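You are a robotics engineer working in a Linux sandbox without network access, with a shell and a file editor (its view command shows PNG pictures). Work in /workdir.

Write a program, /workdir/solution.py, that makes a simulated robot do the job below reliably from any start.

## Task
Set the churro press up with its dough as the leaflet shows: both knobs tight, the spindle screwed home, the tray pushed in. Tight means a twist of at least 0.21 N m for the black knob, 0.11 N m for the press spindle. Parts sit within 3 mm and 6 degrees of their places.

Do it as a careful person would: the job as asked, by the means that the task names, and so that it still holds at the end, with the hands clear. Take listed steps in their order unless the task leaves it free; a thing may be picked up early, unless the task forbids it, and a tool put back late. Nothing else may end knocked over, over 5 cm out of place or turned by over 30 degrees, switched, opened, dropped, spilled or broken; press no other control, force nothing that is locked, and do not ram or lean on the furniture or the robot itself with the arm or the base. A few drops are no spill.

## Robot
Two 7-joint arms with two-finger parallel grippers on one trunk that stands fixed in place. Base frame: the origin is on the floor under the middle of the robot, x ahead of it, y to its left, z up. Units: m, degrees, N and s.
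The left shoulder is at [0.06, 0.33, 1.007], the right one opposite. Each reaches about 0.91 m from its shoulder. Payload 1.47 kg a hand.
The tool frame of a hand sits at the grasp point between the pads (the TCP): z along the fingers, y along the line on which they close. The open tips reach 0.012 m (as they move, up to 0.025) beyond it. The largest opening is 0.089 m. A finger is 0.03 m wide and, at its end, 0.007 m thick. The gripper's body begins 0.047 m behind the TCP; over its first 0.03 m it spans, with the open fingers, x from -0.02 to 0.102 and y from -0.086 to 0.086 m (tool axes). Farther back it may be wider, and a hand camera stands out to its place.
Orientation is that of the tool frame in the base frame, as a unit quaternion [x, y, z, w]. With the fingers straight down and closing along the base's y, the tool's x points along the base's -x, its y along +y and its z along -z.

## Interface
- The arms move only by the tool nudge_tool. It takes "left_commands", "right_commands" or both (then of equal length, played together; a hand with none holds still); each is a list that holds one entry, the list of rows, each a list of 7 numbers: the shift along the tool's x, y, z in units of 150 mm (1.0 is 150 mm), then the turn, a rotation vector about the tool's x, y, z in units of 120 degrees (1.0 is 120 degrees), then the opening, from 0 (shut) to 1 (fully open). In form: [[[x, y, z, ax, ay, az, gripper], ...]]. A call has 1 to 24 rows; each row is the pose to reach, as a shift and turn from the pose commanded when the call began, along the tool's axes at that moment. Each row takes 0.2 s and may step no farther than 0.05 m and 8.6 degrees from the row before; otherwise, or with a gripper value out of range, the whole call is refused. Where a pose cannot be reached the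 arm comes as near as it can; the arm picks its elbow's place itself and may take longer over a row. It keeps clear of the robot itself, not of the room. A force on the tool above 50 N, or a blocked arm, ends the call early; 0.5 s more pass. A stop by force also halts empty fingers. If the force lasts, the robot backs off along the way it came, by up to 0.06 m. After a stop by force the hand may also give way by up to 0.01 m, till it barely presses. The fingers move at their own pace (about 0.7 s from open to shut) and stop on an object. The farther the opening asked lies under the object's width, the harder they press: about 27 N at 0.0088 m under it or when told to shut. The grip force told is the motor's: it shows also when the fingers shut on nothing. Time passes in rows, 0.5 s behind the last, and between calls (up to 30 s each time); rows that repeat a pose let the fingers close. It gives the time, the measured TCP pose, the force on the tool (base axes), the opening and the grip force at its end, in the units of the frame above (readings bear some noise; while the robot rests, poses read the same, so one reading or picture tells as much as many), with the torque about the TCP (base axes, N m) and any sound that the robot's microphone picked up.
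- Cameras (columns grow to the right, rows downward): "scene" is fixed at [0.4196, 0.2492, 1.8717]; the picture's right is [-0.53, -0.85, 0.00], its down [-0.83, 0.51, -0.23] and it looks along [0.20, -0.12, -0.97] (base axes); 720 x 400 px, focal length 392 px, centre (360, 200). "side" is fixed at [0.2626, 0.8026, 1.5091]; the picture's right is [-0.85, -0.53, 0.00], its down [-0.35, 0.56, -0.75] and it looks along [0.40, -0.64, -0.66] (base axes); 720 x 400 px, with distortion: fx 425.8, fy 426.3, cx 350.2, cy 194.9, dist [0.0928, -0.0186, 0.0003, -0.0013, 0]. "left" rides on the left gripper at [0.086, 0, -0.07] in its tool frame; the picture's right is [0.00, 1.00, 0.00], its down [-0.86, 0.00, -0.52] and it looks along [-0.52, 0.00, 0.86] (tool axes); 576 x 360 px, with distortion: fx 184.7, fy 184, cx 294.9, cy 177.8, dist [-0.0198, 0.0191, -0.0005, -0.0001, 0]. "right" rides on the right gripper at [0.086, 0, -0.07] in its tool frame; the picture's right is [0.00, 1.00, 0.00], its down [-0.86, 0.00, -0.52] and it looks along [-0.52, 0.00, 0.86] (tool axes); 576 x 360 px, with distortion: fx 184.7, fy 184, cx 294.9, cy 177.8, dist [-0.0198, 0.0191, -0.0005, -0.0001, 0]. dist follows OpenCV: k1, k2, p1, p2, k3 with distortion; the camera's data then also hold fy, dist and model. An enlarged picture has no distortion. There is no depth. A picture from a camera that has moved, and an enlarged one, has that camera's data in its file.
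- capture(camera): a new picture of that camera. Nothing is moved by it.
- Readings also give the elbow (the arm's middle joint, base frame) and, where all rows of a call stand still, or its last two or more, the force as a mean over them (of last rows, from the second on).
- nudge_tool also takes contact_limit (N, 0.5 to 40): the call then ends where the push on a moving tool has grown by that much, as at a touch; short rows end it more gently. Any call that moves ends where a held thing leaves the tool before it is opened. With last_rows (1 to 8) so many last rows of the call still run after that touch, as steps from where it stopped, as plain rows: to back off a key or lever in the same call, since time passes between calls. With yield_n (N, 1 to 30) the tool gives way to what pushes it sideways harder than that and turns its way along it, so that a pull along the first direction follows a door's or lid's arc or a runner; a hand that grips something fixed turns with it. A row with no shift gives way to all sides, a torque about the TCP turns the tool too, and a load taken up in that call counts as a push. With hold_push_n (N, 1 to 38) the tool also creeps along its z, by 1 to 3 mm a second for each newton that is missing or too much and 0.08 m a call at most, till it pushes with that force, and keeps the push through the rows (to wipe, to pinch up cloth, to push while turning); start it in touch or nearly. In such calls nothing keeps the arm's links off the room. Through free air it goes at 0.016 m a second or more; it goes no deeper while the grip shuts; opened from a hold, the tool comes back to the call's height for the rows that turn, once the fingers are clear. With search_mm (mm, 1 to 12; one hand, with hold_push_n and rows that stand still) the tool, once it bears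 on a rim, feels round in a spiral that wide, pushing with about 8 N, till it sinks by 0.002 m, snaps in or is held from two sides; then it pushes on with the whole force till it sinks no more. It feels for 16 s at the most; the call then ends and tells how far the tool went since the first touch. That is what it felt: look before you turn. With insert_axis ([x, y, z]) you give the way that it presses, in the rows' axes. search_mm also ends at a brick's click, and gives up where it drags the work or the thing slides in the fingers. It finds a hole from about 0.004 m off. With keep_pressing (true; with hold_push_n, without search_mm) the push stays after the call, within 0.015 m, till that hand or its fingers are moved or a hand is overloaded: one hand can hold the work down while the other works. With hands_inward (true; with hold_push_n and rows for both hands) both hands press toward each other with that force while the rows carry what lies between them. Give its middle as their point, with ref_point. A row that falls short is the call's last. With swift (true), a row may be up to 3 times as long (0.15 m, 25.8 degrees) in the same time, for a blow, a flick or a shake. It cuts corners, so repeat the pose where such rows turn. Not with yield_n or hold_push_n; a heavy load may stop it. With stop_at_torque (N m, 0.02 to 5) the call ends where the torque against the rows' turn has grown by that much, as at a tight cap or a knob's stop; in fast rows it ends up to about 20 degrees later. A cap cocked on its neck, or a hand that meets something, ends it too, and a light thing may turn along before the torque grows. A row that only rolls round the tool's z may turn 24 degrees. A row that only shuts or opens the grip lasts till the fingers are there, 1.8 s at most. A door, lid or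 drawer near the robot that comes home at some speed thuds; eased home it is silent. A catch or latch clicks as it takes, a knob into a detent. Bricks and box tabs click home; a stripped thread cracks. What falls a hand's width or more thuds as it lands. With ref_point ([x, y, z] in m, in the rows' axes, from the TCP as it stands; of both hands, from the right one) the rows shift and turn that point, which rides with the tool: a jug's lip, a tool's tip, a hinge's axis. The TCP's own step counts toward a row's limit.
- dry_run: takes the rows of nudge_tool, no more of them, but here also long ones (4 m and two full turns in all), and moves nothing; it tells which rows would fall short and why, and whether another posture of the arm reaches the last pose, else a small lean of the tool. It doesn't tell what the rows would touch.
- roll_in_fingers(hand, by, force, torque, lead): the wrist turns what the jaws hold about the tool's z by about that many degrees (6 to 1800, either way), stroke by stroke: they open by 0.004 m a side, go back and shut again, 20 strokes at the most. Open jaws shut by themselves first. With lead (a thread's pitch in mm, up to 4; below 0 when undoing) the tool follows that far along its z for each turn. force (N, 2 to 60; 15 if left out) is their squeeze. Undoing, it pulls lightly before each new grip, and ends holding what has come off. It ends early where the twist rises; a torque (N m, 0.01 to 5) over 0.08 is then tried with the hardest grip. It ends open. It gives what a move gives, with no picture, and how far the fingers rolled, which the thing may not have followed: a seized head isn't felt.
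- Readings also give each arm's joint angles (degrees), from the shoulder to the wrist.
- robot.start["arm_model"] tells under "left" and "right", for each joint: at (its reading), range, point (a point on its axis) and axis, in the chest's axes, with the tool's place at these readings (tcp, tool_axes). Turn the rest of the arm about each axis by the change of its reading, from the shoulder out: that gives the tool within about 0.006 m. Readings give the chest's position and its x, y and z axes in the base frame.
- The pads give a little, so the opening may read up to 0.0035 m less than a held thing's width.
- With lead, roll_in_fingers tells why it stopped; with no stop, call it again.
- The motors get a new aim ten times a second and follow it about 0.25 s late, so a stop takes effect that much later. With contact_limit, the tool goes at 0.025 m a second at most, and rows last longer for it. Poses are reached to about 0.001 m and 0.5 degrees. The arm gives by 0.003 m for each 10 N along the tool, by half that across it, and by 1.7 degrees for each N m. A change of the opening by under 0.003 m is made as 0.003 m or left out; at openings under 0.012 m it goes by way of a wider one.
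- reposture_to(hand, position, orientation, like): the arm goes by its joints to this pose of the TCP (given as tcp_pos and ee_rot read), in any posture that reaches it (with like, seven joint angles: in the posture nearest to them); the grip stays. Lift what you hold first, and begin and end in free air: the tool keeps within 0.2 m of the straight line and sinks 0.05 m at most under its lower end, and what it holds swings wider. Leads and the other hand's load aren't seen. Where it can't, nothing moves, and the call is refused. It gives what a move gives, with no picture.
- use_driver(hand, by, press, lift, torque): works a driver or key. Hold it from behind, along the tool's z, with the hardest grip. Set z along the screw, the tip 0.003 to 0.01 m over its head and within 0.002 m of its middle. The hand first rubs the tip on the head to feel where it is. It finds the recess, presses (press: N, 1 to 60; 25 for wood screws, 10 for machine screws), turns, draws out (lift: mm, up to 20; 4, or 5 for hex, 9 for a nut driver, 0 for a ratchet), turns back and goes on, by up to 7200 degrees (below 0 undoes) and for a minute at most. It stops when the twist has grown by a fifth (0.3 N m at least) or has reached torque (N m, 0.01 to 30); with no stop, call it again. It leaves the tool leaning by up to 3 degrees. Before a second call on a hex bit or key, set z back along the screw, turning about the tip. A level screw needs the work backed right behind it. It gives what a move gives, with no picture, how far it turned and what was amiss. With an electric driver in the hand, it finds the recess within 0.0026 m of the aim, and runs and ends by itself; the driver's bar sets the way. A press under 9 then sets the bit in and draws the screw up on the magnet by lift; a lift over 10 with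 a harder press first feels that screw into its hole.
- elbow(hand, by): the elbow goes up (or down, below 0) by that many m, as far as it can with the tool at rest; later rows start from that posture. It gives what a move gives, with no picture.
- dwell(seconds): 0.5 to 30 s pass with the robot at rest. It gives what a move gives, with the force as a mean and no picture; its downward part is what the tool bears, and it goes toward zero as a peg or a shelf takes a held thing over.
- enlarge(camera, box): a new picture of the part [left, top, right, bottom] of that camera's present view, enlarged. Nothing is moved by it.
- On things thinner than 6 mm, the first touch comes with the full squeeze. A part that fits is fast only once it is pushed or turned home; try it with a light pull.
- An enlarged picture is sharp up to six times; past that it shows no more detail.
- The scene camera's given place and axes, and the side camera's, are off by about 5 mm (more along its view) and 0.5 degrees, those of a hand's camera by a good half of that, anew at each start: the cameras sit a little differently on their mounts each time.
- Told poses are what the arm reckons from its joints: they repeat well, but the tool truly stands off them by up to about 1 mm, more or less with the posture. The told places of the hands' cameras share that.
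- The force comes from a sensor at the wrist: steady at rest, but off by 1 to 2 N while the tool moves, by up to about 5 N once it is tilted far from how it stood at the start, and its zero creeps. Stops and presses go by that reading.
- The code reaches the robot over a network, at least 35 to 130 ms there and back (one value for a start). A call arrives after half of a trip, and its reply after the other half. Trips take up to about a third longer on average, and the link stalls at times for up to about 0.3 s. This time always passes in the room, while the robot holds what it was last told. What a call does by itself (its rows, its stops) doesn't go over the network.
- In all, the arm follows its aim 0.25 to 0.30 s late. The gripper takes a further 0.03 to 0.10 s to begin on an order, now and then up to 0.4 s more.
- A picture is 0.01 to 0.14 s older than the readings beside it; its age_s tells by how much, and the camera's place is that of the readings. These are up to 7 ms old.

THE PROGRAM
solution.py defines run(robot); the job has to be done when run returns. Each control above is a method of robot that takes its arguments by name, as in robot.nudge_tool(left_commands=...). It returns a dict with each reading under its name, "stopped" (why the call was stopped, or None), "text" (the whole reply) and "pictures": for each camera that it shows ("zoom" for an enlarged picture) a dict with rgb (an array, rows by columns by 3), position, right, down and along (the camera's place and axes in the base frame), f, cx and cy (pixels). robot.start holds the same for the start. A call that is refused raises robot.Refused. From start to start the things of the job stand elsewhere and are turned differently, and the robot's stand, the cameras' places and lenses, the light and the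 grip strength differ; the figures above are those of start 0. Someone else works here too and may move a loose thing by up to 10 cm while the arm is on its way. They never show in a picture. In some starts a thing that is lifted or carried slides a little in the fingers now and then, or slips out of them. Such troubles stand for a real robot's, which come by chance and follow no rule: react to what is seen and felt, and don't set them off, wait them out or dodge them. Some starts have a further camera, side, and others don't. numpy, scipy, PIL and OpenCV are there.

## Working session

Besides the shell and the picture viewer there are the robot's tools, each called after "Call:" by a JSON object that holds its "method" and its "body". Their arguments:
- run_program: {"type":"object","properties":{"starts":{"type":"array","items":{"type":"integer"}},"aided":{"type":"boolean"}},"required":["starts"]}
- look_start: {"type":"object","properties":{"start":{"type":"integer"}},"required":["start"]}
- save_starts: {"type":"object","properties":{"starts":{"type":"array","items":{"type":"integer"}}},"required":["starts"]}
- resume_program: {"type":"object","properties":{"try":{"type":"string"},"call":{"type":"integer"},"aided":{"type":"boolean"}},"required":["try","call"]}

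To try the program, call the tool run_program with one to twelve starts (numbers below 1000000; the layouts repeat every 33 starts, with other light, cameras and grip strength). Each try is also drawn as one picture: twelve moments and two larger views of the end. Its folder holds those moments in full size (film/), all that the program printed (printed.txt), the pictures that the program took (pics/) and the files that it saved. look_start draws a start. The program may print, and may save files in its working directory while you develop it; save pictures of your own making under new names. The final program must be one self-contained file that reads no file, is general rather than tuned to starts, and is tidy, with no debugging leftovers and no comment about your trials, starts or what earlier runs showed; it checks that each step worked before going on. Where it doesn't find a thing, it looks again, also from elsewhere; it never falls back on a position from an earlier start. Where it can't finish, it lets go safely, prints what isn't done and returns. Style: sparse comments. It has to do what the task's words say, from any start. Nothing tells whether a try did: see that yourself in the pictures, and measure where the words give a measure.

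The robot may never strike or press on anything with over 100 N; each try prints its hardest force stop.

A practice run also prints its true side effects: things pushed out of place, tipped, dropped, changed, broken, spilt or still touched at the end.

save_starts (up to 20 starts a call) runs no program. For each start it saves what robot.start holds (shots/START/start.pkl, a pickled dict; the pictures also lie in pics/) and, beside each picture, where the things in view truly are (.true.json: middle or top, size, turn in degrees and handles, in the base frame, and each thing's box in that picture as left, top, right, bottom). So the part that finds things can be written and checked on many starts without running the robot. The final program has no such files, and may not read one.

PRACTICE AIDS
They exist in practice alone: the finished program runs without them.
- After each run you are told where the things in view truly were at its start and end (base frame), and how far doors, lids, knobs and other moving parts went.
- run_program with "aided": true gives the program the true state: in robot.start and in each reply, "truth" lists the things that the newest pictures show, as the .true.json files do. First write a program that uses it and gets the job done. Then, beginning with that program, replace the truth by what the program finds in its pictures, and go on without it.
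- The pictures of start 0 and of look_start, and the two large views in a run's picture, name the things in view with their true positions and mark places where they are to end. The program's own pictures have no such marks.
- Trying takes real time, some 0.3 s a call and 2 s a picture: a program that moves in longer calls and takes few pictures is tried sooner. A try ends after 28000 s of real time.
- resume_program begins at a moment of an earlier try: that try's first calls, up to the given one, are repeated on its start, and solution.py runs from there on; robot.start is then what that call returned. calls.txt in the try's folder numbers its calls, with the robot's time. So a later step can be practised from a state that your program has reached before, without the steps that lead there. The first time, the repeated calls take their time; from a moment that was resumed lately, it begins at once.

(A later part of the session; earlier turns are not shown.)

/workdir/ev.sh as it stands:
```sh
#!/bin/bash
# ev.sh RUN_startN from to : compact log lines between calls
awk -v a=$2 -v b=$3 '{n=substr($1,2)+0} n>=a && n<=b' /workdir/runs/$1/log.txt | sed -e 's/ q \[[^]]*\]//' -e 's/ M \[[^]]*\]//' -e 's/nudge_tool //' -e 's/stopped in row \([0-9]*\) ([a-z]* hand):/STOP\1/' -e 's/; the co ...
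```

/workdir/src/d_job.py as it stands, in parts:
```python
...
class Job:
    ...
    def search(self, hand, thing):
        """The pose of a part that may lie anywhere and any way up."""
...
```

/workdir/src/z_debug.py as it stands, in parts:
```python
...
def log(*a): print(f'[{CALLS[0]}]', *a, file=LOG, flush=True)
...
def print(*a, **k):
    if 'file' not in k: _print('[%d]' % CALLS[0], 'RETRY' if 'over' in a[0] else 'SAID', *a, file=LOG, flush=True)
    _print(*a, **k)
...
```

Call:
{"method": "run_program", "body": {"starts": [17,41,66,67,68,69,70,71,73,75,76,77]}}

```text
start 17: the program ran to its end; ended at 1163 s after 732 calls; force stops 0; side effects: none; picture: runs/035_start17/film.png
truly, at the start (base frame, m): press stand middle [0.66, 0.147, 0.84], turned -90.0 degrees; star die middle [0.716, 0.416, 0.771], turned -89.0 degrees; barrel seal middle [0.686, 0.52, 0.742], turned -80.0 degrees; press barrel middle [0.558, 0.314, 0.79], turned -60.0 degrees; chilled dough middle [0.619, -0.282, 0.773], turned -121.0 degrees; press piston middle [0.581, 0.436, 0.755], turned -102.0 degrees; press yoke middle [0.768, -0.239, 0.753], turned -62.0 degrees; catch tray middle [0.677, -0.01, 0.75], turned -97.0 degrees; black knob middle [0.616, -0.111, 0.751], turned -107.0 degrees; black knob middle [0.552, -0.147, 0.751], turned -90.0 degrees; press spindle middle [0.718, 0.316, 0.796], turned -89.0 degrees; dough dish middle [0.619, -0.282, 0.743], turned -121.0 degrees
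truly, at the end (base frame, m): press stand middle [0.66, 0.147, 0.84], turned -90.0 degrees; star die middle [0.685, 0.147, 0.811], turned -94.0 degrees; barrel seal middle [0.685, 0.146, 0.817], turned -44.0 degrees; press barrel middle [0.685, 0.147, 0.87], turned -60.0 degrees; chilled dough middle [0.686, 0.146, 0.857], turned -89.0 degrees; press piston middle [0.685, 0.146, 0.901], turned -125.0 degrees; press yoke middle [0.684, 0.147, 0.933], turned -90.0 degrees; catch tray middle [0.656, 0.147, 0.764], turned -90.0 degrees; black knob middle [0.685, 0.209, 0.942], turned -110.0 degrees; black knob middle [0.685, 0.085, 0.942], turned -60.0 degrees; press spindle middle [0.685, 0.146, 0.97], turned -78.0 degrees; dough dish middle [0.619, -0.282, 0.743], turned -121.0 degrees; parts block middle [0.717, 0.366, 0.755], turned -89.0 degrees

start 41: the program ran to its end; ended at 1069 s after 753 calls; force stops 0; side effects: none; picture: runs/035_start41/film.png
truly, at the start (base frame, m): press stand middle [0.68, 0.145, 0.84], turned -86.0 degrees; star die middle [0.71, 0.479, 0.771], turned -80.0 degrees; barrel seal middle [0.621, 0.495, 0.742], turned -89.0 degrees; press barrel middle [0.602, 0.317, 0.79], turned -102.0 degrees; chilled dough middle [0.602, -0.303, 0.773], turned -99.0 degrees; press piston middle [0.615, 0.398, 0.755], turned -95.0 degrees; press yoke middle [0.717, -0.233, 0.753], turned -74.0 degrees; catch tray middle [0.63, -0.051, 0.75], turned -81.0 degrees; black knob middle [0.547, -0.203, 0.751], turned -79.0 degrees; black knob middle [0.612, -0.139, 0.751], turned -106.0 degrees; press spindle middle [0.728, 0.381, 0.796], turned -80.0 degrees; dough dish middle [0.602, -0.303, 0.743], turned -99.0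 degrees
truly, at the end (base frame, m): press stand middle [0.681, 0.144, 0.84], turned -87.0 degrees; star die middle [0.706, 0.145, 0.811], turned -86.0 degrees; barrel seal middle [0.706, 0.145, 0.817], turned -107.0 degrees; press barrel middle [0.706, 0.146, 0.87], turned -99.0 degrees; chilled dough middle [0.705, 0.147, 0.857], turned -66.0 degrees; press piston middle [0.706, 0.146, 0.901], turned -119.0 degrees; press yoke middle [0.705, 0.146, 0.933], turned -87.0 degrees; catch tray middle [0.63, -0.051, 0.75], turned -81.0 degrees; black knob middle [0.709, 0.084, 0.949], turned -72.0 degrees; black knob middle [0.702, 0.208, 0.942], turned 174.0 degrees; press spindle middle [0.727, 0.379, 0.796], turned -79.0 degrees; parts block middle [0.718, 0.428, 0.755], turned -79.0 degrees; dough dish middle [0.602, -0.303, 0.743], turned -99.0 degrees; leaflet middle [1.03, 0.396, 0.873], turned -73.0 degrees
Starting this step over: the knob does not follow the fingers.
Starting this step over: the knob stops short of home.
Starting this step over: the knob stops short of home.
Starting this step over: the knob stops short of home.
Starting this step over: the knob stops short of home.
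Starting this step over: the knob stops short of home.
Starting this step over: the knob stops short of home.

start 66: the program ran to its end; ended at 1205 s after 732 calls; force stops 0; side effects: none; picture: runs/035_start66/film.png
truly, at the start (base frame, m): press stand middle [0.705, 0.122, 0.84], turned -89.0 degrees; star die middle [0.681, 0.407, 0.771], turned -95.0 degrees; barrel seal middle [0.686, 0.546, 0.742], turned -106.0 degrees; press barrel middle [0.558, 0.255, 0.79], turned -105.0 degrees; chilled dough middle [0.648, -0.345, 0.773], turned -51.0 degrees; press piston middle [0.549, 0.428, 0.755], turned -65.0 degrees; press yoke middle [0.819, -0.208, 0.753], turned -113.0 degrees; catch tray middle [0.659, -0.055, 0.75], turned -79.0 degrees; black knob middle [0.576, -0.218, 0.751], turned -83.0 degrees; black knob middle [0.644, -0.191, 0.751], turned -83.0 degrees; press spindle middle [0.673, 0.307, 0.796], turned -95.0 degrees; dough dish middle [0.648, -0.345, 0.743], turned -51.0 degrees; parts block middle [0.677, 0.357, 0.755], turned -95.0 degrees
truly, at the end (base frame, m): press stand middle [0.705, 0.122, 0.84], turned -89.0 degrees; star die middle [0.73, 0.122, 0.811], turned -89.0 degrees; barrel seal middle [0.73, 0.121, 0.817], turned -132.0 degrees; press barrel middle [0.731, 0.123, 0.87], turned -104.0 degrees; chilled dough middle [0.732, 0.121, 0.857], turned -18.0 degrees; press piston middle [0.731, 0.123, 0.901], turned -97.0 degrees; press yoke middle [0.73, 0.123, 0.933], turned -89.0 degrees; catch tray middle [0.701, 0.123, 0.764], turned -89.0 degrees; black knob middle [0.731, 0.061, 0.942], turned -61.0 degrees; black knob middle [0.729, 0.185, 0.942], turned -59.0 degrees; press spindle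 middle [0.731, 0.123, 0.97], turned -115.0 degrees; dough dish middle [0.648, -0.345, 0.743], turned -51.0 degrees; parts block middle [0.677, 0.357, 0.755], turned -95.0 degrees
Starting this step over: the barrel is not where it was.

start 67: the program ran to its end; ended at 1176 s after 716 calls; force stops 0; side effects: none; picture: runs/035_start67/film.png
truly, at the start (base frame, m): press stand middle [0.655, 0.078, 0.84], turned -89.0 degrees; star die middle [0.74, 0.473, 0.771], turned -82.0 degrees; barrel seal middle [0.591, 0.555, 0.742], turned -57.0 degrees; press barrel middle [0.71, 0.227, 0.79], turned -110.0 degrees; chilled dough middle [0.643, -0.316, 0.773], turned -123.0 degrees; press piston middle [0.57, 0.423, 0.755], turned -67.0 degrees; press yoke middle [0.792, -0.14, 0.753], turned -86.0 degrees; catch tray middle [0.64, -0.09, 0.75], turned -86.0 degrees; black knob middle [0.689, -0.215, 0.751], turned -117.0 degrees; black knob middle [0.538, -0.2, 0.751], turned -85.0 degrees; press spindle middle [0.754, 0.374, 0.796], turned -82.0 degrees; dough dish middle [0.643, -0.316, 0.743], turned -123.0 degrees
truly, at the end (base frame, m): press stand middle [0.655, 0.078, 0.84], turned -89.0 degrees; star die middle [0.68, 0.078, 0.811], turned -91.0 degrees; barrel seal middle [0.68, 0.078, 0.817], turned -87.0 degrees; press barrel middle [0.68, 0.079, 0.87], turned -95.0 degrees; chilled dough middle [0.68, 0.079, 0.857], turned -88.0 degrees; press piston middle [0.68, 0.079, 0.901], turned -103.0 degrees; press yoke middle [0.679, 0.079, 0.933], turned -90.0 degrees; catch tray middle [0.651, 0.078, 0.764], turned -89.0 degrees; black knob middle [0.679, 0.141, 0.942], turned -113.0 degrees; black knob middle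 [0.681, 0.017, 0.942], turned -61.0 degrees; press spindle middle [0.679, 0.079, 0.97], turned -70.0 degrees; dough dish middle [0.643, -0.316, 0.743], turned -123.0 degrees; parts block middle [0.746, 0.423, 0.755], turned -82.0 degrees

start 68: the program ran to its end; ended at 1268 s after 770 calls; force stops 0; side effects: none; picture: runs/035_start68/film.png
truly, at the start (base frame, m): press stand middle [0.656, 0.078, 0.84], turned -84.0 degrees; star die middle [0.834, 0.429, 0.771], turned -104.0 degrees; barrel seal middle [0.689, 0.536, 0.742], turned -58.0 degrees; press barrel middle [0.62, 0.275, 0.79], turned -69.0 degrees; chilled dough middle [0.607, -0.294, 0.773], turned -99.0 degrees; press piston middle [0.7, 0.412, 0.755], turned -92.0 degrees; press yoke middle [0.74, -0.238, 0.753], turned -81.0 degrees; catch tray middle [0.619, -0.089, 0.75], turned -93.0 degrees; black knob middle [0.576, -0.195, 0.751], turned -62.0 degrees; black knob middle [0.659, -0.176, 0.751], turned -98.0 degrees; press spindle middle [0.809, 0.332, 0.796], turned -104.0 degrees; dough dish middle [0.607, -0.294, 0.743], turned -99.0 degrees
truly, at the end (base frame, m): press stand middle [0.656, 0.078, 0.84], turned -84.0 degrees; star die middle [0.68, 0.08, 0.811], turned -89.0 degrees; barrel seal middle [0.68, 0.079, 0.817], turned -81.0 degrees; press barrel middle [0.681, 0.08, 0.87], turned -58.0 degrees; chilled dough middle [0.681, 0.081, 0.857], turned -70.0 degrees; press piston middle [0.68, 0.08, 0.901], turned -125.0 degrees; press yoke middle [0.681, 0.08, 0.933], turned -84.0 degrees; catch tray middle [0.652, 0.076, 0.764], turned -84.0 degrees; black knob middle [0.674, 0.142, 0.942], turned -61.0 degrees; black knob middle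 [0.687, 0.019, 0.942], turned -120.0 degrees; press spindle middle [0.681, 0.08, 0.97], turned -118.0 degrees; dough dish middle [0.607, -0.294, 0.743], turned -99.0 degrees

start 69: the program ran to its end; ended at 1118 s after 721 calls; force stops 0; side effects: none; picture: runs/035_start69/film.png
truly, at the start (base frame, m): press stand middle [0.663, 0.096, 0.84], turned -94.0 degrees; star die middle [0.744, 0.372, 0.771], turned -72.0 degrees; barrel seal middle [0.571, 0.476, 0.742], turned -78.0 degrees; press barrel middle [0.575, 0.327, 0.79], turned -112.0 degrees; chilled dough middle [0.584, -0.279, 0.773], turned -56.0 degrees; press piston middle [0.647, 0.429, 0.755], turned -113.0 degrees; press yoke middle [0.739, -0.223, 0.753], turned -118.0 degrees; catch tray middle [0.702, -0.08, 0.75], turned -85.0 degrees; black knob middle [0.55, -0.125, 0.751], turned -82.0 degrees; black knob middle [0.63, -0.176, 0.751], turned -94.0 degrees; press spindle middle [0.775, 0.277, 0.796], turned -72.0 degrees; dough dish middle [0.584, -0.279, 0.743], turned -56.0 degrees
truly, at the end (base frame, m): press stand middle [0.663, 0.096, 0.84], turned -94.0 degrees; star die middle [0.688, 0.095, 0.811], turned -81.0 degrees; barrel seal middle [0.688, 0.096, 0.817], turned -107.0 degrees; press barrel middle [0.689, 0.095, 0.87], turned -117.0 degrees; chilled dough middle [0.689, 0.094, 0.857], turned -20.0 degrees; press piston middle [0.688, 0.095, 0.901], turned -143.0 degrees; press yoke middle [0.689, 0.095, 0.933], turned -94.0 degrees; catch tray middle [0.659, 0.097, 0.764], turned -94.0 degrees; black knob middle [0.684, 0.033, 0.942], turned -60.0 degrees; black knob middle [0.692, 0.156, 0.942], turned -114.0 degrees; press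 spindle middle [0.689, 0.095, 0.97], turned -59.0 degrees; dough dish middle [0.584, -0.279, 0.743], turned -56.0 degrees

start 70: the program ran to its end; ended at 1723 s after 1255 calls; force stops 0; side effects: none; picture: runs/035_start70/film.png
truly, at the start (base frame, m): press stand middle [0.686, 0.117, 0.84], turned -117.0 degrees; star die middle [0.759, 0.487, 0.771], turned -103.0 degrees; barrel seal middle [0.546, 0.417, 0.742], turned -93.0 degrees; press barrel middle [0.622, 0.287, 0.79], turned -77.0 degrees; chilled dough middle [0.677, -0.293, 0.773], turned -114.0 degrees; press piston middle [0.646, 0.411, 0.755], turned -71.0 degrees; press yoke middle [0.794, -0.205, 0.753], turned -75.0 degrees; catch tray middle [0.64, -0.083, 0.75], turned -98.0 degrees; black knob middle [0.582, -0.199, 0.751], turned -72.0 degrees; black knob middle [0.695, -0.18, 0.751], turned -97.0 degrees; press spindle middle [0.737, 0.389, 0.796], turned -103.0 degrees
truly, at the end (base frame, m): press stand middle [0.686, 0.118, 0.84], turned -117.0 degrees; star die middle [0.709, 0.107, 0.811], turned -119.0 degrees; barrel seal middle [0.708, 0.107, 0.817], turned -119.0 degrees; press barrel middle [0.708, 0.106, 0.87], turned -99.0 degrees; chilled dough middle [0.708, 0.108, 0.857], turned -91.0 degrees; press piston middle [0.709, 0.106, 0.901], turned -96.0 degrees; press yoke middle [0.708, 0.107, 0.933], turned -117.0 degrees; catch tray middle [0.683, 0.12, 0.764], turned -117.0 degrees; black knob middle [0.736, 0.161, 0.942], turned -59.0 degrees; black knob middle [0.68, 0.051, 0.942], turned -131.0 degrees; press spindle middle [0.708, 0.107, 0.97], turned -117.0 degrees; dough dish middle [0.677, -0.293, 0.743], turned -114.0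 degrees; parts block middle [0.748, 0.438, 0.755], turned -103.0 degrees
Starting this step over: the knob does not follow the fingers.
Starting this step over: the knob does not follow the fingers.

start 71: the program ran to its end; ended at 1153 s after 736 calls; force stops 0; side effects: none; picture: runs/035_start71/film.png
truly, at the start (base frame, m): press stand middle [0.64, 0.111, 0.84], turned -65.0 degrees; star die middle [0.687, 0.482, 0.771], turned -56.0 degrees; barrel seal middle [0.568, 0.49, 0.742], turned -95.0 degrees; press barrel middle [0.563, 0.316, 0.79], turned -102.0 degrees; chilled dough middle [0.691, -0.327, 0.773], turned -111.0 degrees; press piston middle [0.543, 0.399, 0.755], turned -90.0 degrees; press yoke middle [0.797, -0.142, 0.753], turned -95.0 degrees; catch tray middle [0.643, -0.094, 0.75], turned -79.0 degrees; black knob middle [0.574, -0.203, 0.751], turned -68.0 degrees; black knob middle [0.644, -0.196, 0.751], turned -94.0 degrees; press spindle middle [0.742, 0.399, 0.796], turned -56.0 degrees; dough dish middle [0.691, -0.327, 0.743], turned -111.0 degrees
truly, at the end (base frame, m): press stand middle [0.64, 0.111, 0.84], turned -65.0 degrees; star die middle [0.662, 0.122, 0.811], turned -47.0 degrees; barrel seal middle [0.662, 0.121, 0.817], turned -97.0 degrees; press barrel middle [0.662, 0.122, 0.87], turned -77.0 degrees; chilled dough middle [0.664, 0.121, 0.857], turned -74.0 degrees; press piston middle [0.662, 0.123, 0.901], turned -124.0 degrees; press yoke middle [0.662, 0.122, 0.933], turned -65.0 degrees; catch tray middle [0.636, 0.109, 0.764], turned -66.0 degrees; black knob middle [0.688, 0.065, 0.942], turned -64.0 degrees; black knob middle [0.637, 0.178, 0.942], turned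 -58.0 degrees; press spindle middle [0.662, 0.122, 0.97], turned -71.0 degrees; parts block middle [0.714, 0.441, 0.755], turned -56.0 degrees; dough dish middle [0.691, -0.327, 0.743], turned -111.0 degrees

start 73: the program ran to its end; ended at 1233 s after 804 calls; force stops 0; side effects: none; picture: runs/035_start73/film.png
truly, at the start (base frame, m): press stand middle [0.707, 0.13, 0.84], turned -98.0 degrees; star die middle [0.679, 0.464, 0.771], turned -77.0 degrees; barrel seal middle [0.68, 0.563, 0.742], turned -90.0 degrees; press barrel middle [0.563, 0.29, 0.79], turned -78.0 degrees; chilled dough middle [0.622, -0.292, 0.773], turned -88.0 degrees; press piston middle [0.584, 0.414, 0.755], turned -93.0 degrees; press yoke middle [0.745, -0.266, 0.753], turned -58.0 degrees; catch tray middle [0.683, -0.057, 0.75], turned -94.0 degrees; black knob middle [0.56, -0.15, 0.751], turned -129.0 degrees; black knob middle [0.564, -0.211, 0.751], turned -91.0 degrees; press spindle middle [0.702, 0.367, 0.796], turned -77.0 degrees; dough dish middle [0.622, -0.292, 0.743], turned -88.0 degrees; parts block middle [0.69, 0.415, 0.755], turned -77.0 degrees
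truly, at the end (base frame, m): press stand middle [0.707, 0.13, 0.84], turned -98.0 degrees; star die middle [0.732, 0.127, 0.811], turned -95.0 degrees; barrel seal middle [0.732, 0.128, 0.817], turned -162.0 degrees; press barrel middle [0.732, 0.127, 0.87], turned -85.0 degrees; chilled dough middle [0.731, 0.129, 0.857], turned -62.0 degrees; press piston middle [0.732, 0.127, 0.901], turned -119.0 degrees; press yoke middle [0.732, 0.127, 0.933], turned -98.0 degrees; catch tray middle [0.702, 0.13, 0.764], turned -99.0 degrees; black knob middle [0.723, 0.065, 0.942], turned -125.0 degrees; black knob middle [0.74, 0.188, 0.942], turned -123.0 degrees; press spindle middle [0.732, 0.127, 0.97], turned -71.0 degrees; dough dish middle [0.622, -0.292, 0.743], turned -88.0 degrees; parts block middle [0.69, 0.415, 0.755], turned -77.0 degrees
Starting this step over: the left hand did not get there (stopped in row 5 (left hand): the held thing left the tool; the commanded pose is now the measured one).
Starting this step over: the stand is not to be seen.

start 75: the program ran to its end; ended at 1243 s after 765 calls; force stops 0; side effects: none; picture: runs/035_start75/film.png
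truly, at the start (base frame, m): press stand middle [0.712, 0.12, 0.84], turned -72.0 degrees; star die middle [0.734, 0.462, 0.771], turned -99.0 degrees; barrel seal middle [0.618, 0.476, 0.742], turned -105.0 degrees; press barrel middle [0.559, 0.198, 0.79], turned -82.0 degrees; chilled dough middle [0.66, -0.327, 0.773], turned -83.0 degrees; press piston middle [0.563, 0.299, 0.755], turned -75.0 degrees; press yoke middle [0.794, -0.215, 0.753], turned -120.0 degrees; catch tray middle [0.716, -0.068, 0.75], turned -88.0 degrees; black knob middle [0.55, -0.121, 0.751], turned -77.0 degrees; black knob middle [0.699, -0.21, 0.751], turned -94.0 degrees; press spindle middle [0.718, 0.364, 0.796], turned -99.0 degrees
truly, at the end (base frame, m): press stand middle [0.712, 0.12, 0.84], turned -72.0 degrees; star die middle [0.736, 0.127, 0.811], turned -72.0 degrees; barrel seal middle [0.736, 0.126, 0.817], turned -115.0 degrees; press barrel middle [0.736, 0.127, 0.87], turned -49.0 degrees; chilled dough middle [0.735, 0.129, 0.857], turned -43.0 degrees; press piston middle [0.736, 0.127, 0.901], turned -90.0 degrees; press yoke middle [0.734, 0.128, 0.933], turned -73.0 degrees; catch tray middle [0.708, 0.119, 0.764], turned -73.0 degrees; black knob middle [0.717, 0.186, 0.942], turned -55.0 degrees; black knob middle [0.754, 0.068, 0.942], turned -63.0 degrees; press spindle middle [0.735, 0.128, 0.97], turned -111.0 degrees; dough dish middle [0.66, -0.327, 0.743], turned -83.0 degrees; parts block middle [0.726, 0.413, 0.755], turned -99.0 degrees
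Starting this step over: the right hand did not get there (None).
Starting this step over: the right hand did not get there (None).

start 76: the program ran to its end; ended at 1186 s after 732 calls; force stops 0; side effects: none; picture: runs/035_start76/film.png
truly, at the start (base frame, m): press stand middle [0.655, 0.106, 0.84], turned -65.0 degrees; star die middle [0.723, 0.389, 0.771], turned -105.0 degrees; barrel seal middle [0.679, 0.528, 0.742], turned -66.0 degrees; press barrel middle [0.568, 0.306, 0.79], turned -75.0 degrees; chilled dough middle [0.631, -0.275, 0.773], turned -120.0 degrees; press piston middle [0.576, 0.438, 0.755], turned -95.0 degrees; press yoke middle [0.755, -0.213, 0.753], turned -89.0 degrees; catch tray middle [0.623, -0.107, 0.75], turned -89.0 degrees; black knob middle [0.568, -0.181, 0.751], turned -92.0 degrees; black knob middle [0.618, -0.184, 0.751], turned -90.0 degrees; press spindle middle [0.697, 0.292, 0.796], turned -105.0 degrees; dough dish middle [0.631, -0.275, 0.743], turned -120.0 degrees
truly, at the end (base frame, m): press stand middle [0.655, 0.106, 0.84], turned -65.0 degrees; star die middle [0.677, 0.116, 0.811], turned -65.0 degrees; barrel seal middle [0.678, 0.115, 0.817], turned -65.0 degrees; press barrel middle [0.678, 0.116, 0.87], turned -48.0 degrees; chilled dough middle [0.679, 0.117, 0.857], turned -89.0 degrees; press piston middle [0.678, 0.115, 0.901], turned -121.0 degrees; press yoke middle [0.678, 0.116, 0.933], turned -65.0 degrees; catch tray middle [0.651, 0.103, 0.764], turned -66.0 degrees; black knob middle [0.704, 0.06, 0.942], turned -131.0 degrees; black knob middle [0.651, 0.172, 0.942], turned -54.0 degrees; press spindle middle [0.678, 0.116, 0.97], turned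 -115.0 degrees; dough dish middle [0.631, -0.274, 0.743], turned -120.0 degrees; parts block middle [0.71, 0.34, 0.755], turned -105.0 degrees
Starting this step over: the right hand did not get there (stopped in row 4 (right hand): the held thing left the tool; the commanded pose is now the measured one).

start 77: the program ran to its end; ended at 1131 s after 699 calls; force stops 0; side effects: none; picture: runs/035_start77/film.png
truly, at the start (base frame, m): press stand middle [0.666, 0.116, 0.84], turned -124.0 degrees; star die middle [0.77, 0.463, 0.771], turned -122.0 degrees; barrel seal middle [0.616, 0.482, 0.742], turned -99.0 degrees; press barrel middle [0.612, 0.317, 0.79], turned -63.0 degrees; chilled dough middle [0.601, -0.337, 0.773], turned -116.0 degrees; press piston middle [0.624, 0.408, 0.755], turned -89.0 degrees; press yoke middle [0.81, -0.161, 0.753], turned -64.0 degrees; catch tray middle [0.616, -0.094, 0.75], turned -96.0 degrees; black knob middle [0.557, -0.184, 0.751], turned -74.0 degrees; black knob middle [0.642, -0.192, 0.751], turned -114.0 degrees; press spindle middle [0.717, 0.379, 0.796], turned -122.0 degrees; dough dish middle [0.601, -0.337, 0.743], turned -116.0 degrees
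truly, at the end (base frame, m): press stand middle [0.666, 0.117, 0.84], turned -124.0 degrees; star die middle [0.686, 0.102, 0.811], turned -126.0 degrees; barrel seal middle [0.687, 0.103, 0.817], turned -147.0 degrees; press barrel middle [0.687, 0.102, 0.87], turned -96.0 degrees; chilled dough middle [0.686, 0.104, 0.857], turned -84.0 degrees; press piston middle [0.687, 0.102, 0.901], turned -120.0 degrees; press yoke middle [0.686, 0.102, 0.933], turned -124.0 degrees; catch tray middle [0.663, 0.12, 0.764], turned -125.0 degrees; black knob middle [0.721, 0.154, 0.942], turned -57.0 degrees; black knob middle [0.651, 0.051, 0.942], turned -123.0 degrees; press spindle middle [0.686, 0.102, 0.97], turned -108.0 degrees; dough dish middle [0.601, -0.337, 0.743], turned -116.0 degrees; parts block middle [0.743, 0.421, 0.755], turned -122.0 degrees
```

```bash
cd /workdir; for s in 41 70; do echo == $s; grep -E "STEP (9|10|11)|RETRY|SEATED knob|TWIST" runs/035_start$s/log.txt | sed -e 's/ RETRY Starting this step over:/\nRETRY/' | awk '/TWIST/{printf "%s ",$3; next} {print "\n"$0}' | cut -c1-900 | grep -v '^$'; done
```

```text
== 41
[248] SEATED knob [ -0.02  62.25 199.02] h20.3 t0.0 [-0.02  0.25  1.02] 0.98 30
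[278] SEATED knob [  0.76 -61.89 200.03] h14.4 t0.0 [0.76 0.11 2.03] 1.0 30
[278] STEP 9 tighten the left knob 236.3 346.8
[284] SEATED knob [ -0.2   63.29 199.65] h20.1 t0.0 [-0.18  1.05  1.75] 0.96 30
0.04 0.03 0.04 0.04 0.05 0.06 0.06 0.06 0.05 0.05 0.06 0.06 0.08 0.06 0.04 0.07 0.06 0.06 0.08 0.07 0.09 0.07 0.06 0.06 0.09 0.06 0.04 0.08 0.04 0.05 -0.0 0.05 0.07 0.07 0.04 0.09 0.07 0.07 0.06 0.06 0.08 0.08 0.05 0.08 0.05 0.05 0.01 0.07 0.05 0.05 0.07 0.03 0.06 0.06 0.03 0.04 0.07 0.05 0.06 0.04 0.04 0.02 -0.01 0.08 0.08 0.05 0.05 0.03 0.03 0.08 0.03 
[576]
RETRY the knob does not follow the fingers.
[582] SEATED knob [ -0.02  63.22 196.29] h12.7 t0.0 [0.   0.97 5.64] 0.98 2115
0.02 0.39 0.49 
[641] SEATED knob [  0.1   63.05 193.37] h-27.7 t0.0 [0.12 0.81 2.87] 0.98 1780
[641]
RETRY the knob stops short of home.
[645] SEATED knob [ -0.15  63.13 192.58] h32.4 t0.0 [-0.13  0.89  0.76] 0.98 1780
0.05 0.54 0.42 
[662] SEATED knob [  0.11  63.18 193.62] h-32.5 t0.0 [0.13 0.93 3.12] 1.0 1787
[662]
RETRY the knob stops short of home.
[666] SEATED knob [  0.09  63.18 192.49] h27.5 t0.0 [0.11 0.93 0.69] 0.98 1787
0.04 0.47 0.51 
[683] SEATED knob [ -0.01  63.04 192.41] h25.2 t0.0 [0.01 0.79 1.91] 1.0 1793
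[683]
RETRY the knob stops short of home.
[687] SEATED knob [  0.14  63.13 193.84] h25.1 t0.0 [0.16 0.88 2.07] 0.98 1793
0.03 0.45 0.43 
[704] SEATED knob [  0.07  63.08 192.93] h23.2 t0.0 [0.09 0.83 2.43] 0.98 1799
[704]
RETRY the knob stops short of home.
[708] SEATED knob [ -0.11  63.16 192.88] h23.2 t0.0 [-0.09  0.91  1.13] 1.0 1799
0.01 0.43 0.39 
[725] SEATED knob [ -0.34  63.25 192.65] h22.6 t0.0 [-0.32  1.01  2.15] 1.0 1806
[725]
RETRY the knob stops short of home.
[729] SEATED knob [  0.06  63.13 193.67] h22.3 t0.0 [0.08 0.88 1.94] 0.98 1806
0.03 0.49 0.26 0.43 0.33 
[753] SEATED knob [ -0.11  63.24 192.37] h21.5 t0.0 [-0.09  1.    1.87] 0.98 1818
[753]
RETRY the knob stops short of home.
== 70
[239] SEATED knob [  0.82  61.66 201.03] h-9.8 t0.0 [ 0.82 -0.34  3.03] 1.0 30
[269] SEATED knob [  0.27 -62.26 201.29] h-15.1 t0.0 [ 0.27 -0.26  3.29] 1.0 30
[269] STEP 9 tighten the left knob 222.9 330.4
[275] SEATED knob [ -0.24  61.94 199.33] h-9.6 t0.0 [-1.06  0.29  1.43] 0.94 30
-0.06 -0.03 -0.02 -0.04 -0.1 -0.1 -0.08 -0.11 -0.09 -0.03 -0.02 -0.01 -0.01 -0.03 -0.03 -0.08 0.12 0.18 0.24 0.24 0.3 0.27 
[420] SEATED knob [ -0.42  62.03 191.64] h-2.8 t0.0 [-1.24  0.38  1.14] 0.98 2185
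[421] STEP 10 tighten the right knob 613.1 333.1
[426] SEATED knob [ -0.84 -61.49 195.05] h-14.8 t0.0 [-1.11  0.77 -2.84] 0.98 30
-0.09 -0.04 -0.05 -0.03 -0.09 -0.11 -0.11 -0.11 -0.1 -0.11 -0.03 -0.02 -0.03 -0.03 -0.03 -0.05 -0.07 -0.05 -0.06 -0.11 -0.07 -0.13 -0.15 -0.14 -0.11 -0.13 -0.04 -0.01 -0.02 -0.04 -0.04 -0.03 -0.05 -0.05 -0.07 -0.08 -0.11 -0.11 -0.1 -0.11 -0.15 -0.13 -0.07 -0.03 -0.04 -0.03 -0.03 -0.05 -0.05 -0.05 -0.07 -0.09 -0.08 -0.1 -0.11 -0.12 -0.12 -0.12 -0.06 -0.05 -0.0 -0.06 -0.03 -0.04 -0.04 -0.05 -0.05 -0.1 -0.06 -0.08 
[713]
RETRY the knob does not follow the fingers.
[719] SEATED knob [ -0.15 -61.92 193.66] h18.2 t0.0 [-0.42  0.34  3.  ] 0.98 2115
-0.04 -0.05 -0.04 -0.07 -0.06 -0.08 -0.08 -0.07 -0.08 -0.09 -0.11 -0.03 0.0 -0.01 -0.01 -0.03 -0.05 -0.03 -0.04 -0.06 -0.05 -0.07 -0.08 -0.1 -0.14 -0.1 -0.12 -0.04 -0.02 -0.02 -0.03 -0.04 -0.04 -0.04 -0.04 -0.04 -0.05 -0.07 -0.07 -0.08 -0.08 -0.08 -0.08 -0.02 -0.04 -0.03 -0.03 -0.04 -0.05 -0.03 -0.04 -0.05 -0.08 -0.07 -0.06 -0.08 -0.1 -0.08 -0.07 -0.06 -0.01 -0.01 -0.03 -0.02 -0.01 -0.03 -0.05 
[927]
RETRY the knob does not follow the fingers.
[933] SEATED knob [ -0.33 -62.06 192.23] h-10.1 t0.0 [-0.6   0.2   1.58] 0.98 2115
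-0.09 -0.1 -0.08 -0.12 -0.03 -0.01 -0.03 -0.0 -0.03 -0.03 -0.04 -0.03 -0.04 -0.05 -0.06 -0.07 -0.08 -0.09 -0.08 -0.12 -0.02 -0.03 -0.01 -0.02 -0.03 -0.02 -0.03 -0.04 -0.05 -0.05 -0.06 -0.08 -0.11 -0.12 -0.09 -0.12 -0.04 -0.03 -0.02 -0.03 0.01 -0.1 0.08 0.25 0.17 0.16 0.43 0.16 0.46 0.36 
[1094] SEATED knob [ -0.29 -62.12 191.68] h-14.3 t0.0 [-0.56  0.14  1.18] 0.96 2298
[1095] STEP 11 put the spindle in 1466.2 333.1
-0.01 -0.03 -0.04 -0.05 -0.05 -0.05 -0.05 -0.06 -0.02 -0.02 0.02 0.04 0.07 0.04 0.27 0.6 
```

```bash
cd /workdir && ./ev.sh 035_start41 278 312 130 | grep -v "fitted refine"; for s in 41 70 71; do echo; echo == $s; awk '/STEP 9/{f=1} /STEP 11/{f=0} f' runs/035_start$s/log.txt | grep -E "stop_at_torque|STEP" | sed -e 's/.*gap \([0-9.]*\) \([0-9.]*\).*stopped.*/\1!/' -e 's/.*gap \([0-9.]*\) .*/\1/' | tr '\n' ' '; done
```

```text
[278] FIT f128_knob <genexpr> level match 0.92 [709.89 84.98 936.7 ] h14.7 t0.0 d [ 0.55 0.2 -1.1 ]
[278] FIT f129_knob <genexpr> level match 1.00 [710.1 84.94 939.83] h17.9 t0.0 d [ 0. -0.09 2.03]
[278] SEATED knob [ 0.76 -61.89 200.03] h14.4 t0.0 [0.76 0.11 2.03] 1.0 30
[278] CHECKPOINT 8
[278] STEP 9 tighten the left knob 236.3 346.8
[279] reposture_to r [ 470.5 -418.9 1060.5] F [-0.7 -0.4 0.1] gap 50.0 0.1 
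[280] l [ 469.9 499.9 1059.8] F [-0.2 -0.5 0.4] gap 43.6 0.1 
[281] l [ 602.7 224.8 1031.6] F [-0.4 0.2 0.4] gap 43.6 0.1 
[282] l [ 701.7 207.4 1031.3] F [-0.1 -0.4 -0.2] gap 43.6 0.1 
[283] FIT f130_stand stand refine match 0.86 [705.02 144.39 739.85] h3.4 t0.0 d [ 0.66 -0.39 0.07]
[284] FIT f131_knob <genexpr> level match 0.44 [700.48 206.83 934.4 ] h4.8 t0.0 d [-0.78 0.3 -3.27]
[284] FIT f132_knob <genexpr> level match 0.96 [701.02 207.56 939.42] h23.6 t0.0 d [0.51 0.04 1.75]
[284] SEATED knob [ -0.2 63.29 199.65] h20.1 t0.0 [-0.18 1.05 1.75] 0.96 30
[285] l [ 701.7 206.7 1001.4] F [-0.1 -0.4 0.5] gap 43.6 0.0 
[286] l [701. 207.6 971.6] F [-0.2 -0.2 0.4] gap 43.6 0.1 cl5 
[287] dwell l [701.1 207.7 971.7] F [-0.1 -0.2 0.4] gap 43.6 0.1 {'seconds': 0.5} 
[288] dwell l [701.1 207.7 971.7] F [-0.1 -0.3 0.4] gap 43.6 0.1 {'seconds': 0.5} 
[289] dwell l [701.1 207.7 971.7] F [ 0. -0.2 0.4] gap 43.6 0.0 {'seconds': 0.5} 
[289] TWIST 0.04
[290] l [701.8 209.3 972.1] F [1.5 1.9 0.1] gap 30.0 25.6 {'stop_at_torque': 0.2} 
[291] l [701.6 206.2 971.5] F [-0.6 -0.1 0.2] gap 38.0 0.0 
[292] l [701.5 209.9 971.4] F [1. 6. 0.3] gap 30.0 25.9 {'stop_at_torque': 0.2} 
[293] l [700.3 204.4 971.1] F [0.3 1.3 0.6] gap 38.4 0.5 
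[294] l [699.7 211. 971.1] F [5.4 4.4 0.3] gap 31.6 25.6 {'stop_at_torque': 0.2} 
[295] l [699.3 203.8 970.5] F [-1.5 1.9 0.4] gap 38.4 1.3 
[296] l [699.3 211.7 970.9] F [2.6 5. 0.2] gap 31.6 26.2 {'stop_at_torque': 0.2} 
[297] l [698.9 202.9 970.7] F [-0.4 1.4 0.4] gap 38.4 0.9 
[298] l [698.7 211.8 970.7] F [5.5 3.9 0.2] gap 30.4 25.8 {'stop_at_torque': 0.2} 
[299] l [699.7 204. 970.1] F [-0.1 2. 0.2] gap 38.4 1.3 
[300] l [699.3 211.4 970.6] F [3.7 5.7 0. ] gap 32.0 25.7 {'stop_at_torque': 0.2} 
[301] l [699.7 204. 970. ] F [ 0.1 2.3 -0.1] gap 38.8 1.0 
[302] l [699.5 211.3 970.4] F [4.3 5.9 0.2] gap 32.0 26.4 {'stop_at_torque': 0.2} 
[303] l [699.9 203.9 970.1] F [ 0.2 2.5 -0.4] gap 38.8 1.2 
[304] l [699.3 211.3 970.4] F [5. 7.3 0.6] gap 31.6 25.9 {'stop_at_torque': 0.2} 
[305] l [698.7 202.9 969.8] F [-0.2 2.6 0.2] gap 38.8 1.2 
[306] l [698.1 212.4 970.2] F [2. 7. 1.5] gap 30.4 25.8 {'stop_at_torque': 0.2} 
[307] l [699.8 203.3 969. ] F [-0.6 3.5 0.2] gap 39.2 2.5 
[308] l [698.9 211.4 969.4] F [3.3 7.4 0.7] gap 31.6 26.0 {'stop_at_torque': 0.2} 
[309] l [699.4 203.3 968.3] F [0.3 4.2 0. ] gap 38.8 1.6 
[310] l [698.8 211.4 969. ] F [3.4 7.2 0.2] gap 31.2 25.9 {'stop_at_torque': 0.2} 
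[311] l [699.1 203.3 968.5] F [-0.6 4.3 -0.8] gap 38.8 2.3 
[312] l [698.5 211.9 969.1] F [4.1 7.6 0.1] gap 31.6 25.4 {'stop_at_torque': 0.2} 

== 41
[278] STEP 9 tighten the left knob 236.3 346.8 30.0 30.0 31.6 31.6 30.4 32.0 32.0 31.6 30.4 31.6 31.2 31.6 31.6 31.6 31.6 31.6 30.4 30.8 30.8 31.6 31.6 31.6 30.8 31.6 32.0 30.8 31.6 30.8 32.0 31.6 32.0 30.4 31.6 32.0 32.4 32.0 32.4 30.0 30.4 31.6 31.6 32.0 31.6 32.0 30.4 32.0 32.0 31.6 32.0 32.0 32.0 30.8 32.4 31.6 32.4 32.0 30.8 30.8 30.8! 30.0! 30.0! 30.0! 30.0! 30.0!     log('STEP',i,name,job.left.state.get('clock'),job.right.state.get('clock')); job.persist(step); checkpoint(job,str(i)) 
== 70
[269] STEP 9 tighten the left knob 222.9 330.4 29.9 29.9 29.9 29.9 29.9 29.9 29.9 30.4 30.4 30.4 30.4 30.4 30.4 30.4 30.4 30.4 30.4 30.4 30.4 30.4 30.4 30.4 30.4 30.4 30.4 30.4 30.4 30.4 30.4 30.4 30.4 30.4 30.4 30.4 30.4 30.8 [421] STEP 10 tighten the right knob 613.1 333.1 30.4 30.4 29.9 31.3 32.0 32.0 29.9 31.3 31.5 29.9 30.4 31.5 30.4 30.8 31.5 30.4 31.5 31.5 32.0 31.5 32.0 32.0 31.5 31.5 31.5 31.5 31.5 32.0 32.0 32.0 32.0 32.0 32.0 32.0 32.0 32.0 29.9 29.9 
== 71
[290] STEP 9 tighten the left knob 246.6 362.0 30.1 30.1 30.1 30.1 30.1 30.1 30.1 30.4 30.4 30.1 30.1 30.4 30.4 30.4 30.4 30.4 30.4 30.4 30.4 30.4 30.4 30.4 30.4 30.4 30.4 30.8 30.4 30.4 30.4 30.4 30.4 30.4 30.4 30.4 30.4 30.4 [439] STEP 10 tighten the right knob 635.3 364.8 30.1 30.1 30.1 30.1 30.1 30.1 30.1 30.4 30.4 30.4 30.4 30.4 30.4 30.4 30.4 30.4 30.4 30.4 30.4 30.4 30.4 30.4 30.4 30.4 30.4 30.4 30.4 30.4 30.4 30.4 30.4 30.4 30.4 30.4 30.4 30.4 
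```

```bash
cd /workdir && cat > t20.py <<'E'
import re,glob,sys,numpy as np
for d in sorted(glob.glob(f'runs/{sys.argv[1]}_start*')):
    T=open(d+'/log.txt').read(); out=[]
    for part in T.split('] STEP ')[1:]:
        k=part.split()[0]
        R=[(np.array(m[1].split(),float),float(m[2]),float(m[3])) for m in re.finditer(r'nudge_tool . \[[^\]]*\] F \[([^\]]*)\].*gap ([\d.]+) ([\d.]+)',part)]
        if k in('9','10','12'):
            F=np.array([np.hypot(*r[0][:2]) for r in R]); tw=re.findall(r'TWIST (\S+)',part); s=re.findall(r'SEATED.* (\d+)\n',part)
            out.append(f'{k}: F{F.max():.0f} turned {s[-1]} n{len(tw)} tw {tw[-2]} {tw[-1]}')
    print(d[5:],' | '.join(out))
E
python3 t20.py 035; grep -B12 "RETRY.*stand is not" runs/035_start73/log.txt | cut -c1-130;  grep -B7 "RETRY" runs/035_start75/log.txt | sed -e 's/ M \[[^]]*\]//' | cut -c1-170
```

```text
035_start17 9: F7 turned 2177 n20 tw 0.37 0.38 | 10: F7 turned 2186 n23 tw 0.4 0.48 | 12: F5 turned 1458 n18 tw 0.7 0.74
035_start41 9: F11 turned 1818 n91 tw 0.43 0.33
035_start66 9: F6 turned 2189 n22 tw 0.34 0.37 | 10: F7 turned 2181 n20 tw 0.34 0.39 | 12: F6 turned 1439 n13 tw 0.15 0.15
035_start67 9: F6 turned 2180 n21 tw 0.33 0.41 | 10: F6 turned 2183 n22 tw 0.43 0.41 | 12: F5 turned 1424 n9 tw 0.23 0.27
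035_start68 9: F6 turned 2185 n21 tw 0.45 0.48 | 10: F5 turned 2238 n36 tw 0.34 0.38 | 12: F5 turned 1436 n12 tw 0.18 0.19
035_start69 9: F5 turned 2185 n22 tw 0.27 0.32 | 10: F5 turned 2181 n21 tw 0.28 0.4 | 12: F5 turned 1420 n8 tw 0.11 0.15
035_start70 9: F5 turned 2185 n22 tw 0.3 0.27 | 10: F10 turned 2298 n187 tw 0.46 0.36 | 12: F9 turned 1450 n16 tw 0.27 0.6
035_start71 9: F6 turned 2183 n21 tw 0.29 0.31 | 10: F6 turned 2176 n19 tw 0.28 0.41 | 12: F6 turned 1443 n14 tw 0.5 0.55
035_start73 9: F7 turned 2194 n25 tw 0.47 0.45 | 10: F7 turned 2184 n22 tw 0.51 0.52 | 12: F5 turned 1442 n14 tw 0.65 0.53
035_start75 9: F6 turned 2181 n21 tw 0.32 0.42 | 10: F5 turned 2172 n18 tw 0.33 0.42 | 12: F6 turned 1436 n12 tw 0.18 0.22
035_start76 9: F6 turned 2180 n21 tw 0.37 0.28 | 10: F7 turned 2186 n22 tw 0.42 0.41 | 12: F8 turned 1420 n8 tw 0.16 0.18
035_start77 9: F9 turned 2169 n17 tw 0.4 0.45 | 10: F5 turned 2181 n21 tw 0.38 0.51 | 12: F5 turned 1427 n10 tw 0.16 0.18
[126] FIT f052_barrel <genexpr> level match 0.97 [731.41 127.63 820.22] h-8.2 t0.1 d [0.15 0.27 0.31]
[126] FIT f053_barrel <genexpr> level match 0.98 [731.42 127.63 820.22] h-8.2 t0.1 d [0.15 0.02 0.32]
[126] SEATED barrel [ 0.11  0.29 80.32] h-0.0 t0.1 [0.11 0.29 0.32] 0.98 0
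[126] CHECKPOINT 2
[126] STEP 3 put the dough in 153.9 3.2
[127] nudge_tool l [ 727.7  126.8 1060.6] F [ 0.9 -1.3  0.5] M [0.14, 0.16, 0.1] gap 60.0 0.1 q [26 18 -9 96 -8 27 16]   
[128] reposture_to l [ 470.3  499.6 1060.3] F [ 0.6 -1.   0.6] M [0.14, 0.13, 0.06] gap 60.0 0.1 q [ -7 -25 -17 133   4  48 -26]  
[129] reposture_to r [ 648.6   69.6 1010. ] F [-0.2  0.2  0.1] M [-0.03, -0.02, -0.05] gap 88.8 0.1 q [25 24 11 93 -8 28  5]   
[131] reposture_to r [ 585.  -177.1 1009.8] F [ 0.1 -0.2  0. ] M [0.02, 0.0, 0.0] gap 88.8 0.0 q [ 11  -7   5 132   2  19  -2]   
[133] reposture_to r [ 534.9  -51.9 1010.2] F [ 0.2 -0.2  0.4] M [0.0, 0.04, 0.0] gap 88.8 0.1 q [ 19  -6  12 131   4  20  -3]   
[135] reposture_to r [ 645.6   63.9 1009.5] F [-0.1 -0.1  0. ] M [0.02, -0.03, 0.0] gap 88.8 0.1 q [24 23 12 94 -9 28  5]   
[137] reposture_to r [ 600.4 -306.3 1011.1] F [ 0.  -0.8  0.1] M [0.09, -0.01, 0.04] gap 88.8 0.0 q [  4  -8  -1 133   0  19   0] 
[138] RETRY Starting this step over: the stand is not to be seen.
[256] nudge_tool r [ 694.5 -210.5  805.7] F [-0.1  0.  -0.2] gap 30.0 28.3 q [ 47  48 -52 106 -77 -20 108]   
[257] FIT f116_knob fitted level match 0.87 [ 700.21 -211.09  772.86] h-3.9 t0.1 d [ 0.37 -0.19 -2.22]
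[257] FIT f117_knob fitted refine match 0.88 [ 700.89 -211.54  775.08] h-4.1 t0.1 d [ 1.05 -0.64  0.  ]
[258] nudge_tool r [ 694.  -210.7  999.9] F [-0.2  0.1 -0.6] gap 30.0 27.9 q [  55   51  -79   78 -117  -49  159]   
[259] nudge_tool r [ 725.5  -57.  1002.3] F [-0.1 -0.1 -0.6] gap 30.0 27.7 q [  32   64  -68   27 -108  -63  163]   
[260] nudge_tool r [ 725.6  -57.  1001. ] F [-0.2  0.2 -0.4] gap 30.0 28.7 q [  32   65  -68   26 -109  -63  164]   
[261] nudge_tool r [ 725.   -55.7 1001.2] F [-0.3  0.2 -0.3] gap 30.0 27.7 q [  33   64  -69   27 -108  -63  163]   
[261] RETRY Starting this step over: the right hand did not get there (None).
--
[279] nudge_tool r [ 695.1 -211.5  805.2] F [-0.1  0.3 -0.5] gap 30.0 27.7 q [ 48  48 -52 106 -79 -19 110]   
[280] FIT f120_knob fitted level match 0.93 [ 700.83 -212.63  774.14] h-4.4 t0.0 d [-0.11 -0.48 -0.09]
[280] FIT f121_knob fitted refine match 0.97 [ 700.87 -212.74  774.23] h-4.5 t0.0 d [-0.08 -0.59  0.  ]
[281] nudge_tool r [ 694.4 -212.5 1000.9] F [-0.2  0.  -0.2] gap 30.0 27.2 q [  55   51  -80   78 -117  -49  160]   
[282] nudge_tool r [ 725.7  -58.4 1000.6] F [-0.2  0.3 -0.1] gap 30.0 27.8 q [  32   65  -70   27 -108  -63  163]   
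[283] nudge_tool r [ 725.7  -56.8 1000.7] F [-0.2  0.2 -0.3] gap 30.0 28.0 q [  33   65  -70   27 -107  -63  163]   
[284] nudge_tool r [ 726.1  -56.  1001. ] F [-0.2  0.2 -0.5] gap 30.0 27.7 q [  33   65  -73   28 -104  -63  162]   
[284] RETRY Starting this step over: the right hand did not get there (None).
```

```bash
cd /workdir && cat > t21.py <<'E'
import re,glob,sys,numpy as np
for d in sorted(glob.glob(f'runs/{sys.argv[1]}_start*')):
    T=open(d+'/log.txt').read()
    for part in T.split('] STEP ')[1:]:
        if part.split()[0] in sys.argv[2:]:
            out=[];gap=0
            for l in part.split('\n'):
                if m:=re.search(r'gap ([\d.]+) ([\d.]+)',l): sq=float(m[2])
                if 'torque grew' in l: out.append('!')
                if m:=re.search(r'TWIST (\S+)',l): out.append(('z' if sq<8 else '')+str(round(float(m[1])*100)))
            s=re.findall(r'SEATED.* (\d+)\n',part)
            print(d[9:],s[-1:],' '.join(out[-30:]))
E
python3 t21.py 035 12; python3 t21.py 031 12;  python3 t21.py 035 9
```

```text
start17 ['1458'] z3 z4 z4 3 4 3 3 3 3 5 7 9 12 17 18 19 70 74
start66 ['1439'] z-3 z-2 z-3 -2 -1 -2 0 4 7 9 13 15 15
start67 ['1424'] z6 z5 z5 10 13 16 20 23 27
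start68 ['1436'] z1 z-1 z-1 2 2 3 6 9 12 13 18 19
start69 ['1420'] z-5 z-7 z-7 -1 4 7 11 15
start70 ['1450'] z-1 z-3 z-4 -5 -5 -5 -5 -6 -2 -2 2 4 7 4 27 60
start71 ['1443'] z-1 z1 z0 -2 -1 3 3 7 8 14 16 16 50 55
start73 ['1442'] z10 z12 z11 5 9 8 9 13 14 13 18 18 65 53
start75 ['1436'] z1 z1 z1 6 1 1 4 6 13 16 18 22
start76 ['1420'] z0 z-5 z-3 10 11 13 16 18
start77 ['1427'] z0 z-4 z-2 1 2 4 8 13 16 18
start10 ['1424'] z-6 z-3 z-6 -2 8 7 10 13 13
start13 ['1443'] z1 z4 z3 -6 -2 -2 1 4 3 15 16 20 21 45
start14 ['1447'] z-2 z0 z0 -6 -4 -4 -2 1 4 8 9 12 12 33 54
start15 ['1427'] z-4 z-1 z-2 5 5 10 13 14 17 17
start16 ['1442'] z-1 z1 z3 -4 -1 -3 4 2 5 13 8 10 61 73
start18 ['1443'] z-3 z-1 z0 -5 -4 -1 1 2 6 8 12 11 47 49
start19 ['1439'] z0 z-1 z-1 -8 -7 -4 -2 1 2 5 6 36 50
start20 ['1428'] z3 z2 z4 8 9 14 15 17 25 24
start21 ['1435'] z-3 z-3 z-3 -6 -3 -3 3 6 7 9 15 17
start22 ['1447'] z15 z16 z16 11 7 7 8 16 18 20 21 26 25 35 53
start6 ['1432'] z0 z-1 z-1 2 0 7 9 14 15 18 18
start17 ['2177'] z4 z7 z6 z8 5 6 6 5 7 z5 8 7 8 11 11 17 26 29 37 38
start41 ['1818'] 3 3 8 3 z2 ! 39 49 z5 ! 54 42 z4 ! 47 51 z3 ! 45 43 z1 ! 43 39 z3 ! 49 26 43 33
start66 ['2189'] z1 z-1 z-1 -2 -2 -1 0 1 z-1 -1 -3 -1 5 -2 7 3 19 16 8 23 34 37
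start67 ['2180'] z2 z3 z4 z2 8 4 5 4 5 7 5 z3 3 5 3 10 11 17 3 33 41
start68 ['2185'] z0 z0 z1 4 4 4 5 6 z1 1 1 3 4 11 12 24 24 32 30 45 48
start69 ['2185'] z0 z-5 z-5 z-6 -4 -3 -2 0 0 -1 2 z-5 -10 -6 -5 -5 -7 3 16 4 27 32
start70 ['2185'] z-6 z-3 z-2 z-4 -10 -10 -8 -11 -9 z-3 -2 -1 -1 -3 -3 -8 12 18 24 24 30 27
start71 ['2183'] z-6 z-5 z-4 -5 -6 -4 -4 -6 z-3 -1 -2 -4 -3 1 11 10 17 26 17 29 31
start73 ['2194'] z3 z14 z14 5 6 4 z15 17 15 15 15 14 6 18 14 30 19 22 34 38 45 29 z13 47 45
start75 ['2181'] z2 z0 z1 z0 4 3 4 0 2 z-1 0 0 0 4 5 11 16 15 25 32 42
start76 ['2180'] z-1 z-1 z-2 z-2 1 -1 2 3 1 2 z-2 2 7 0 15 12 17 19 2 37 28
start77 ['2169'] z9 z3 z5 9 9 z3 6 6 7 6 11 4 9 23 23 40 45
```

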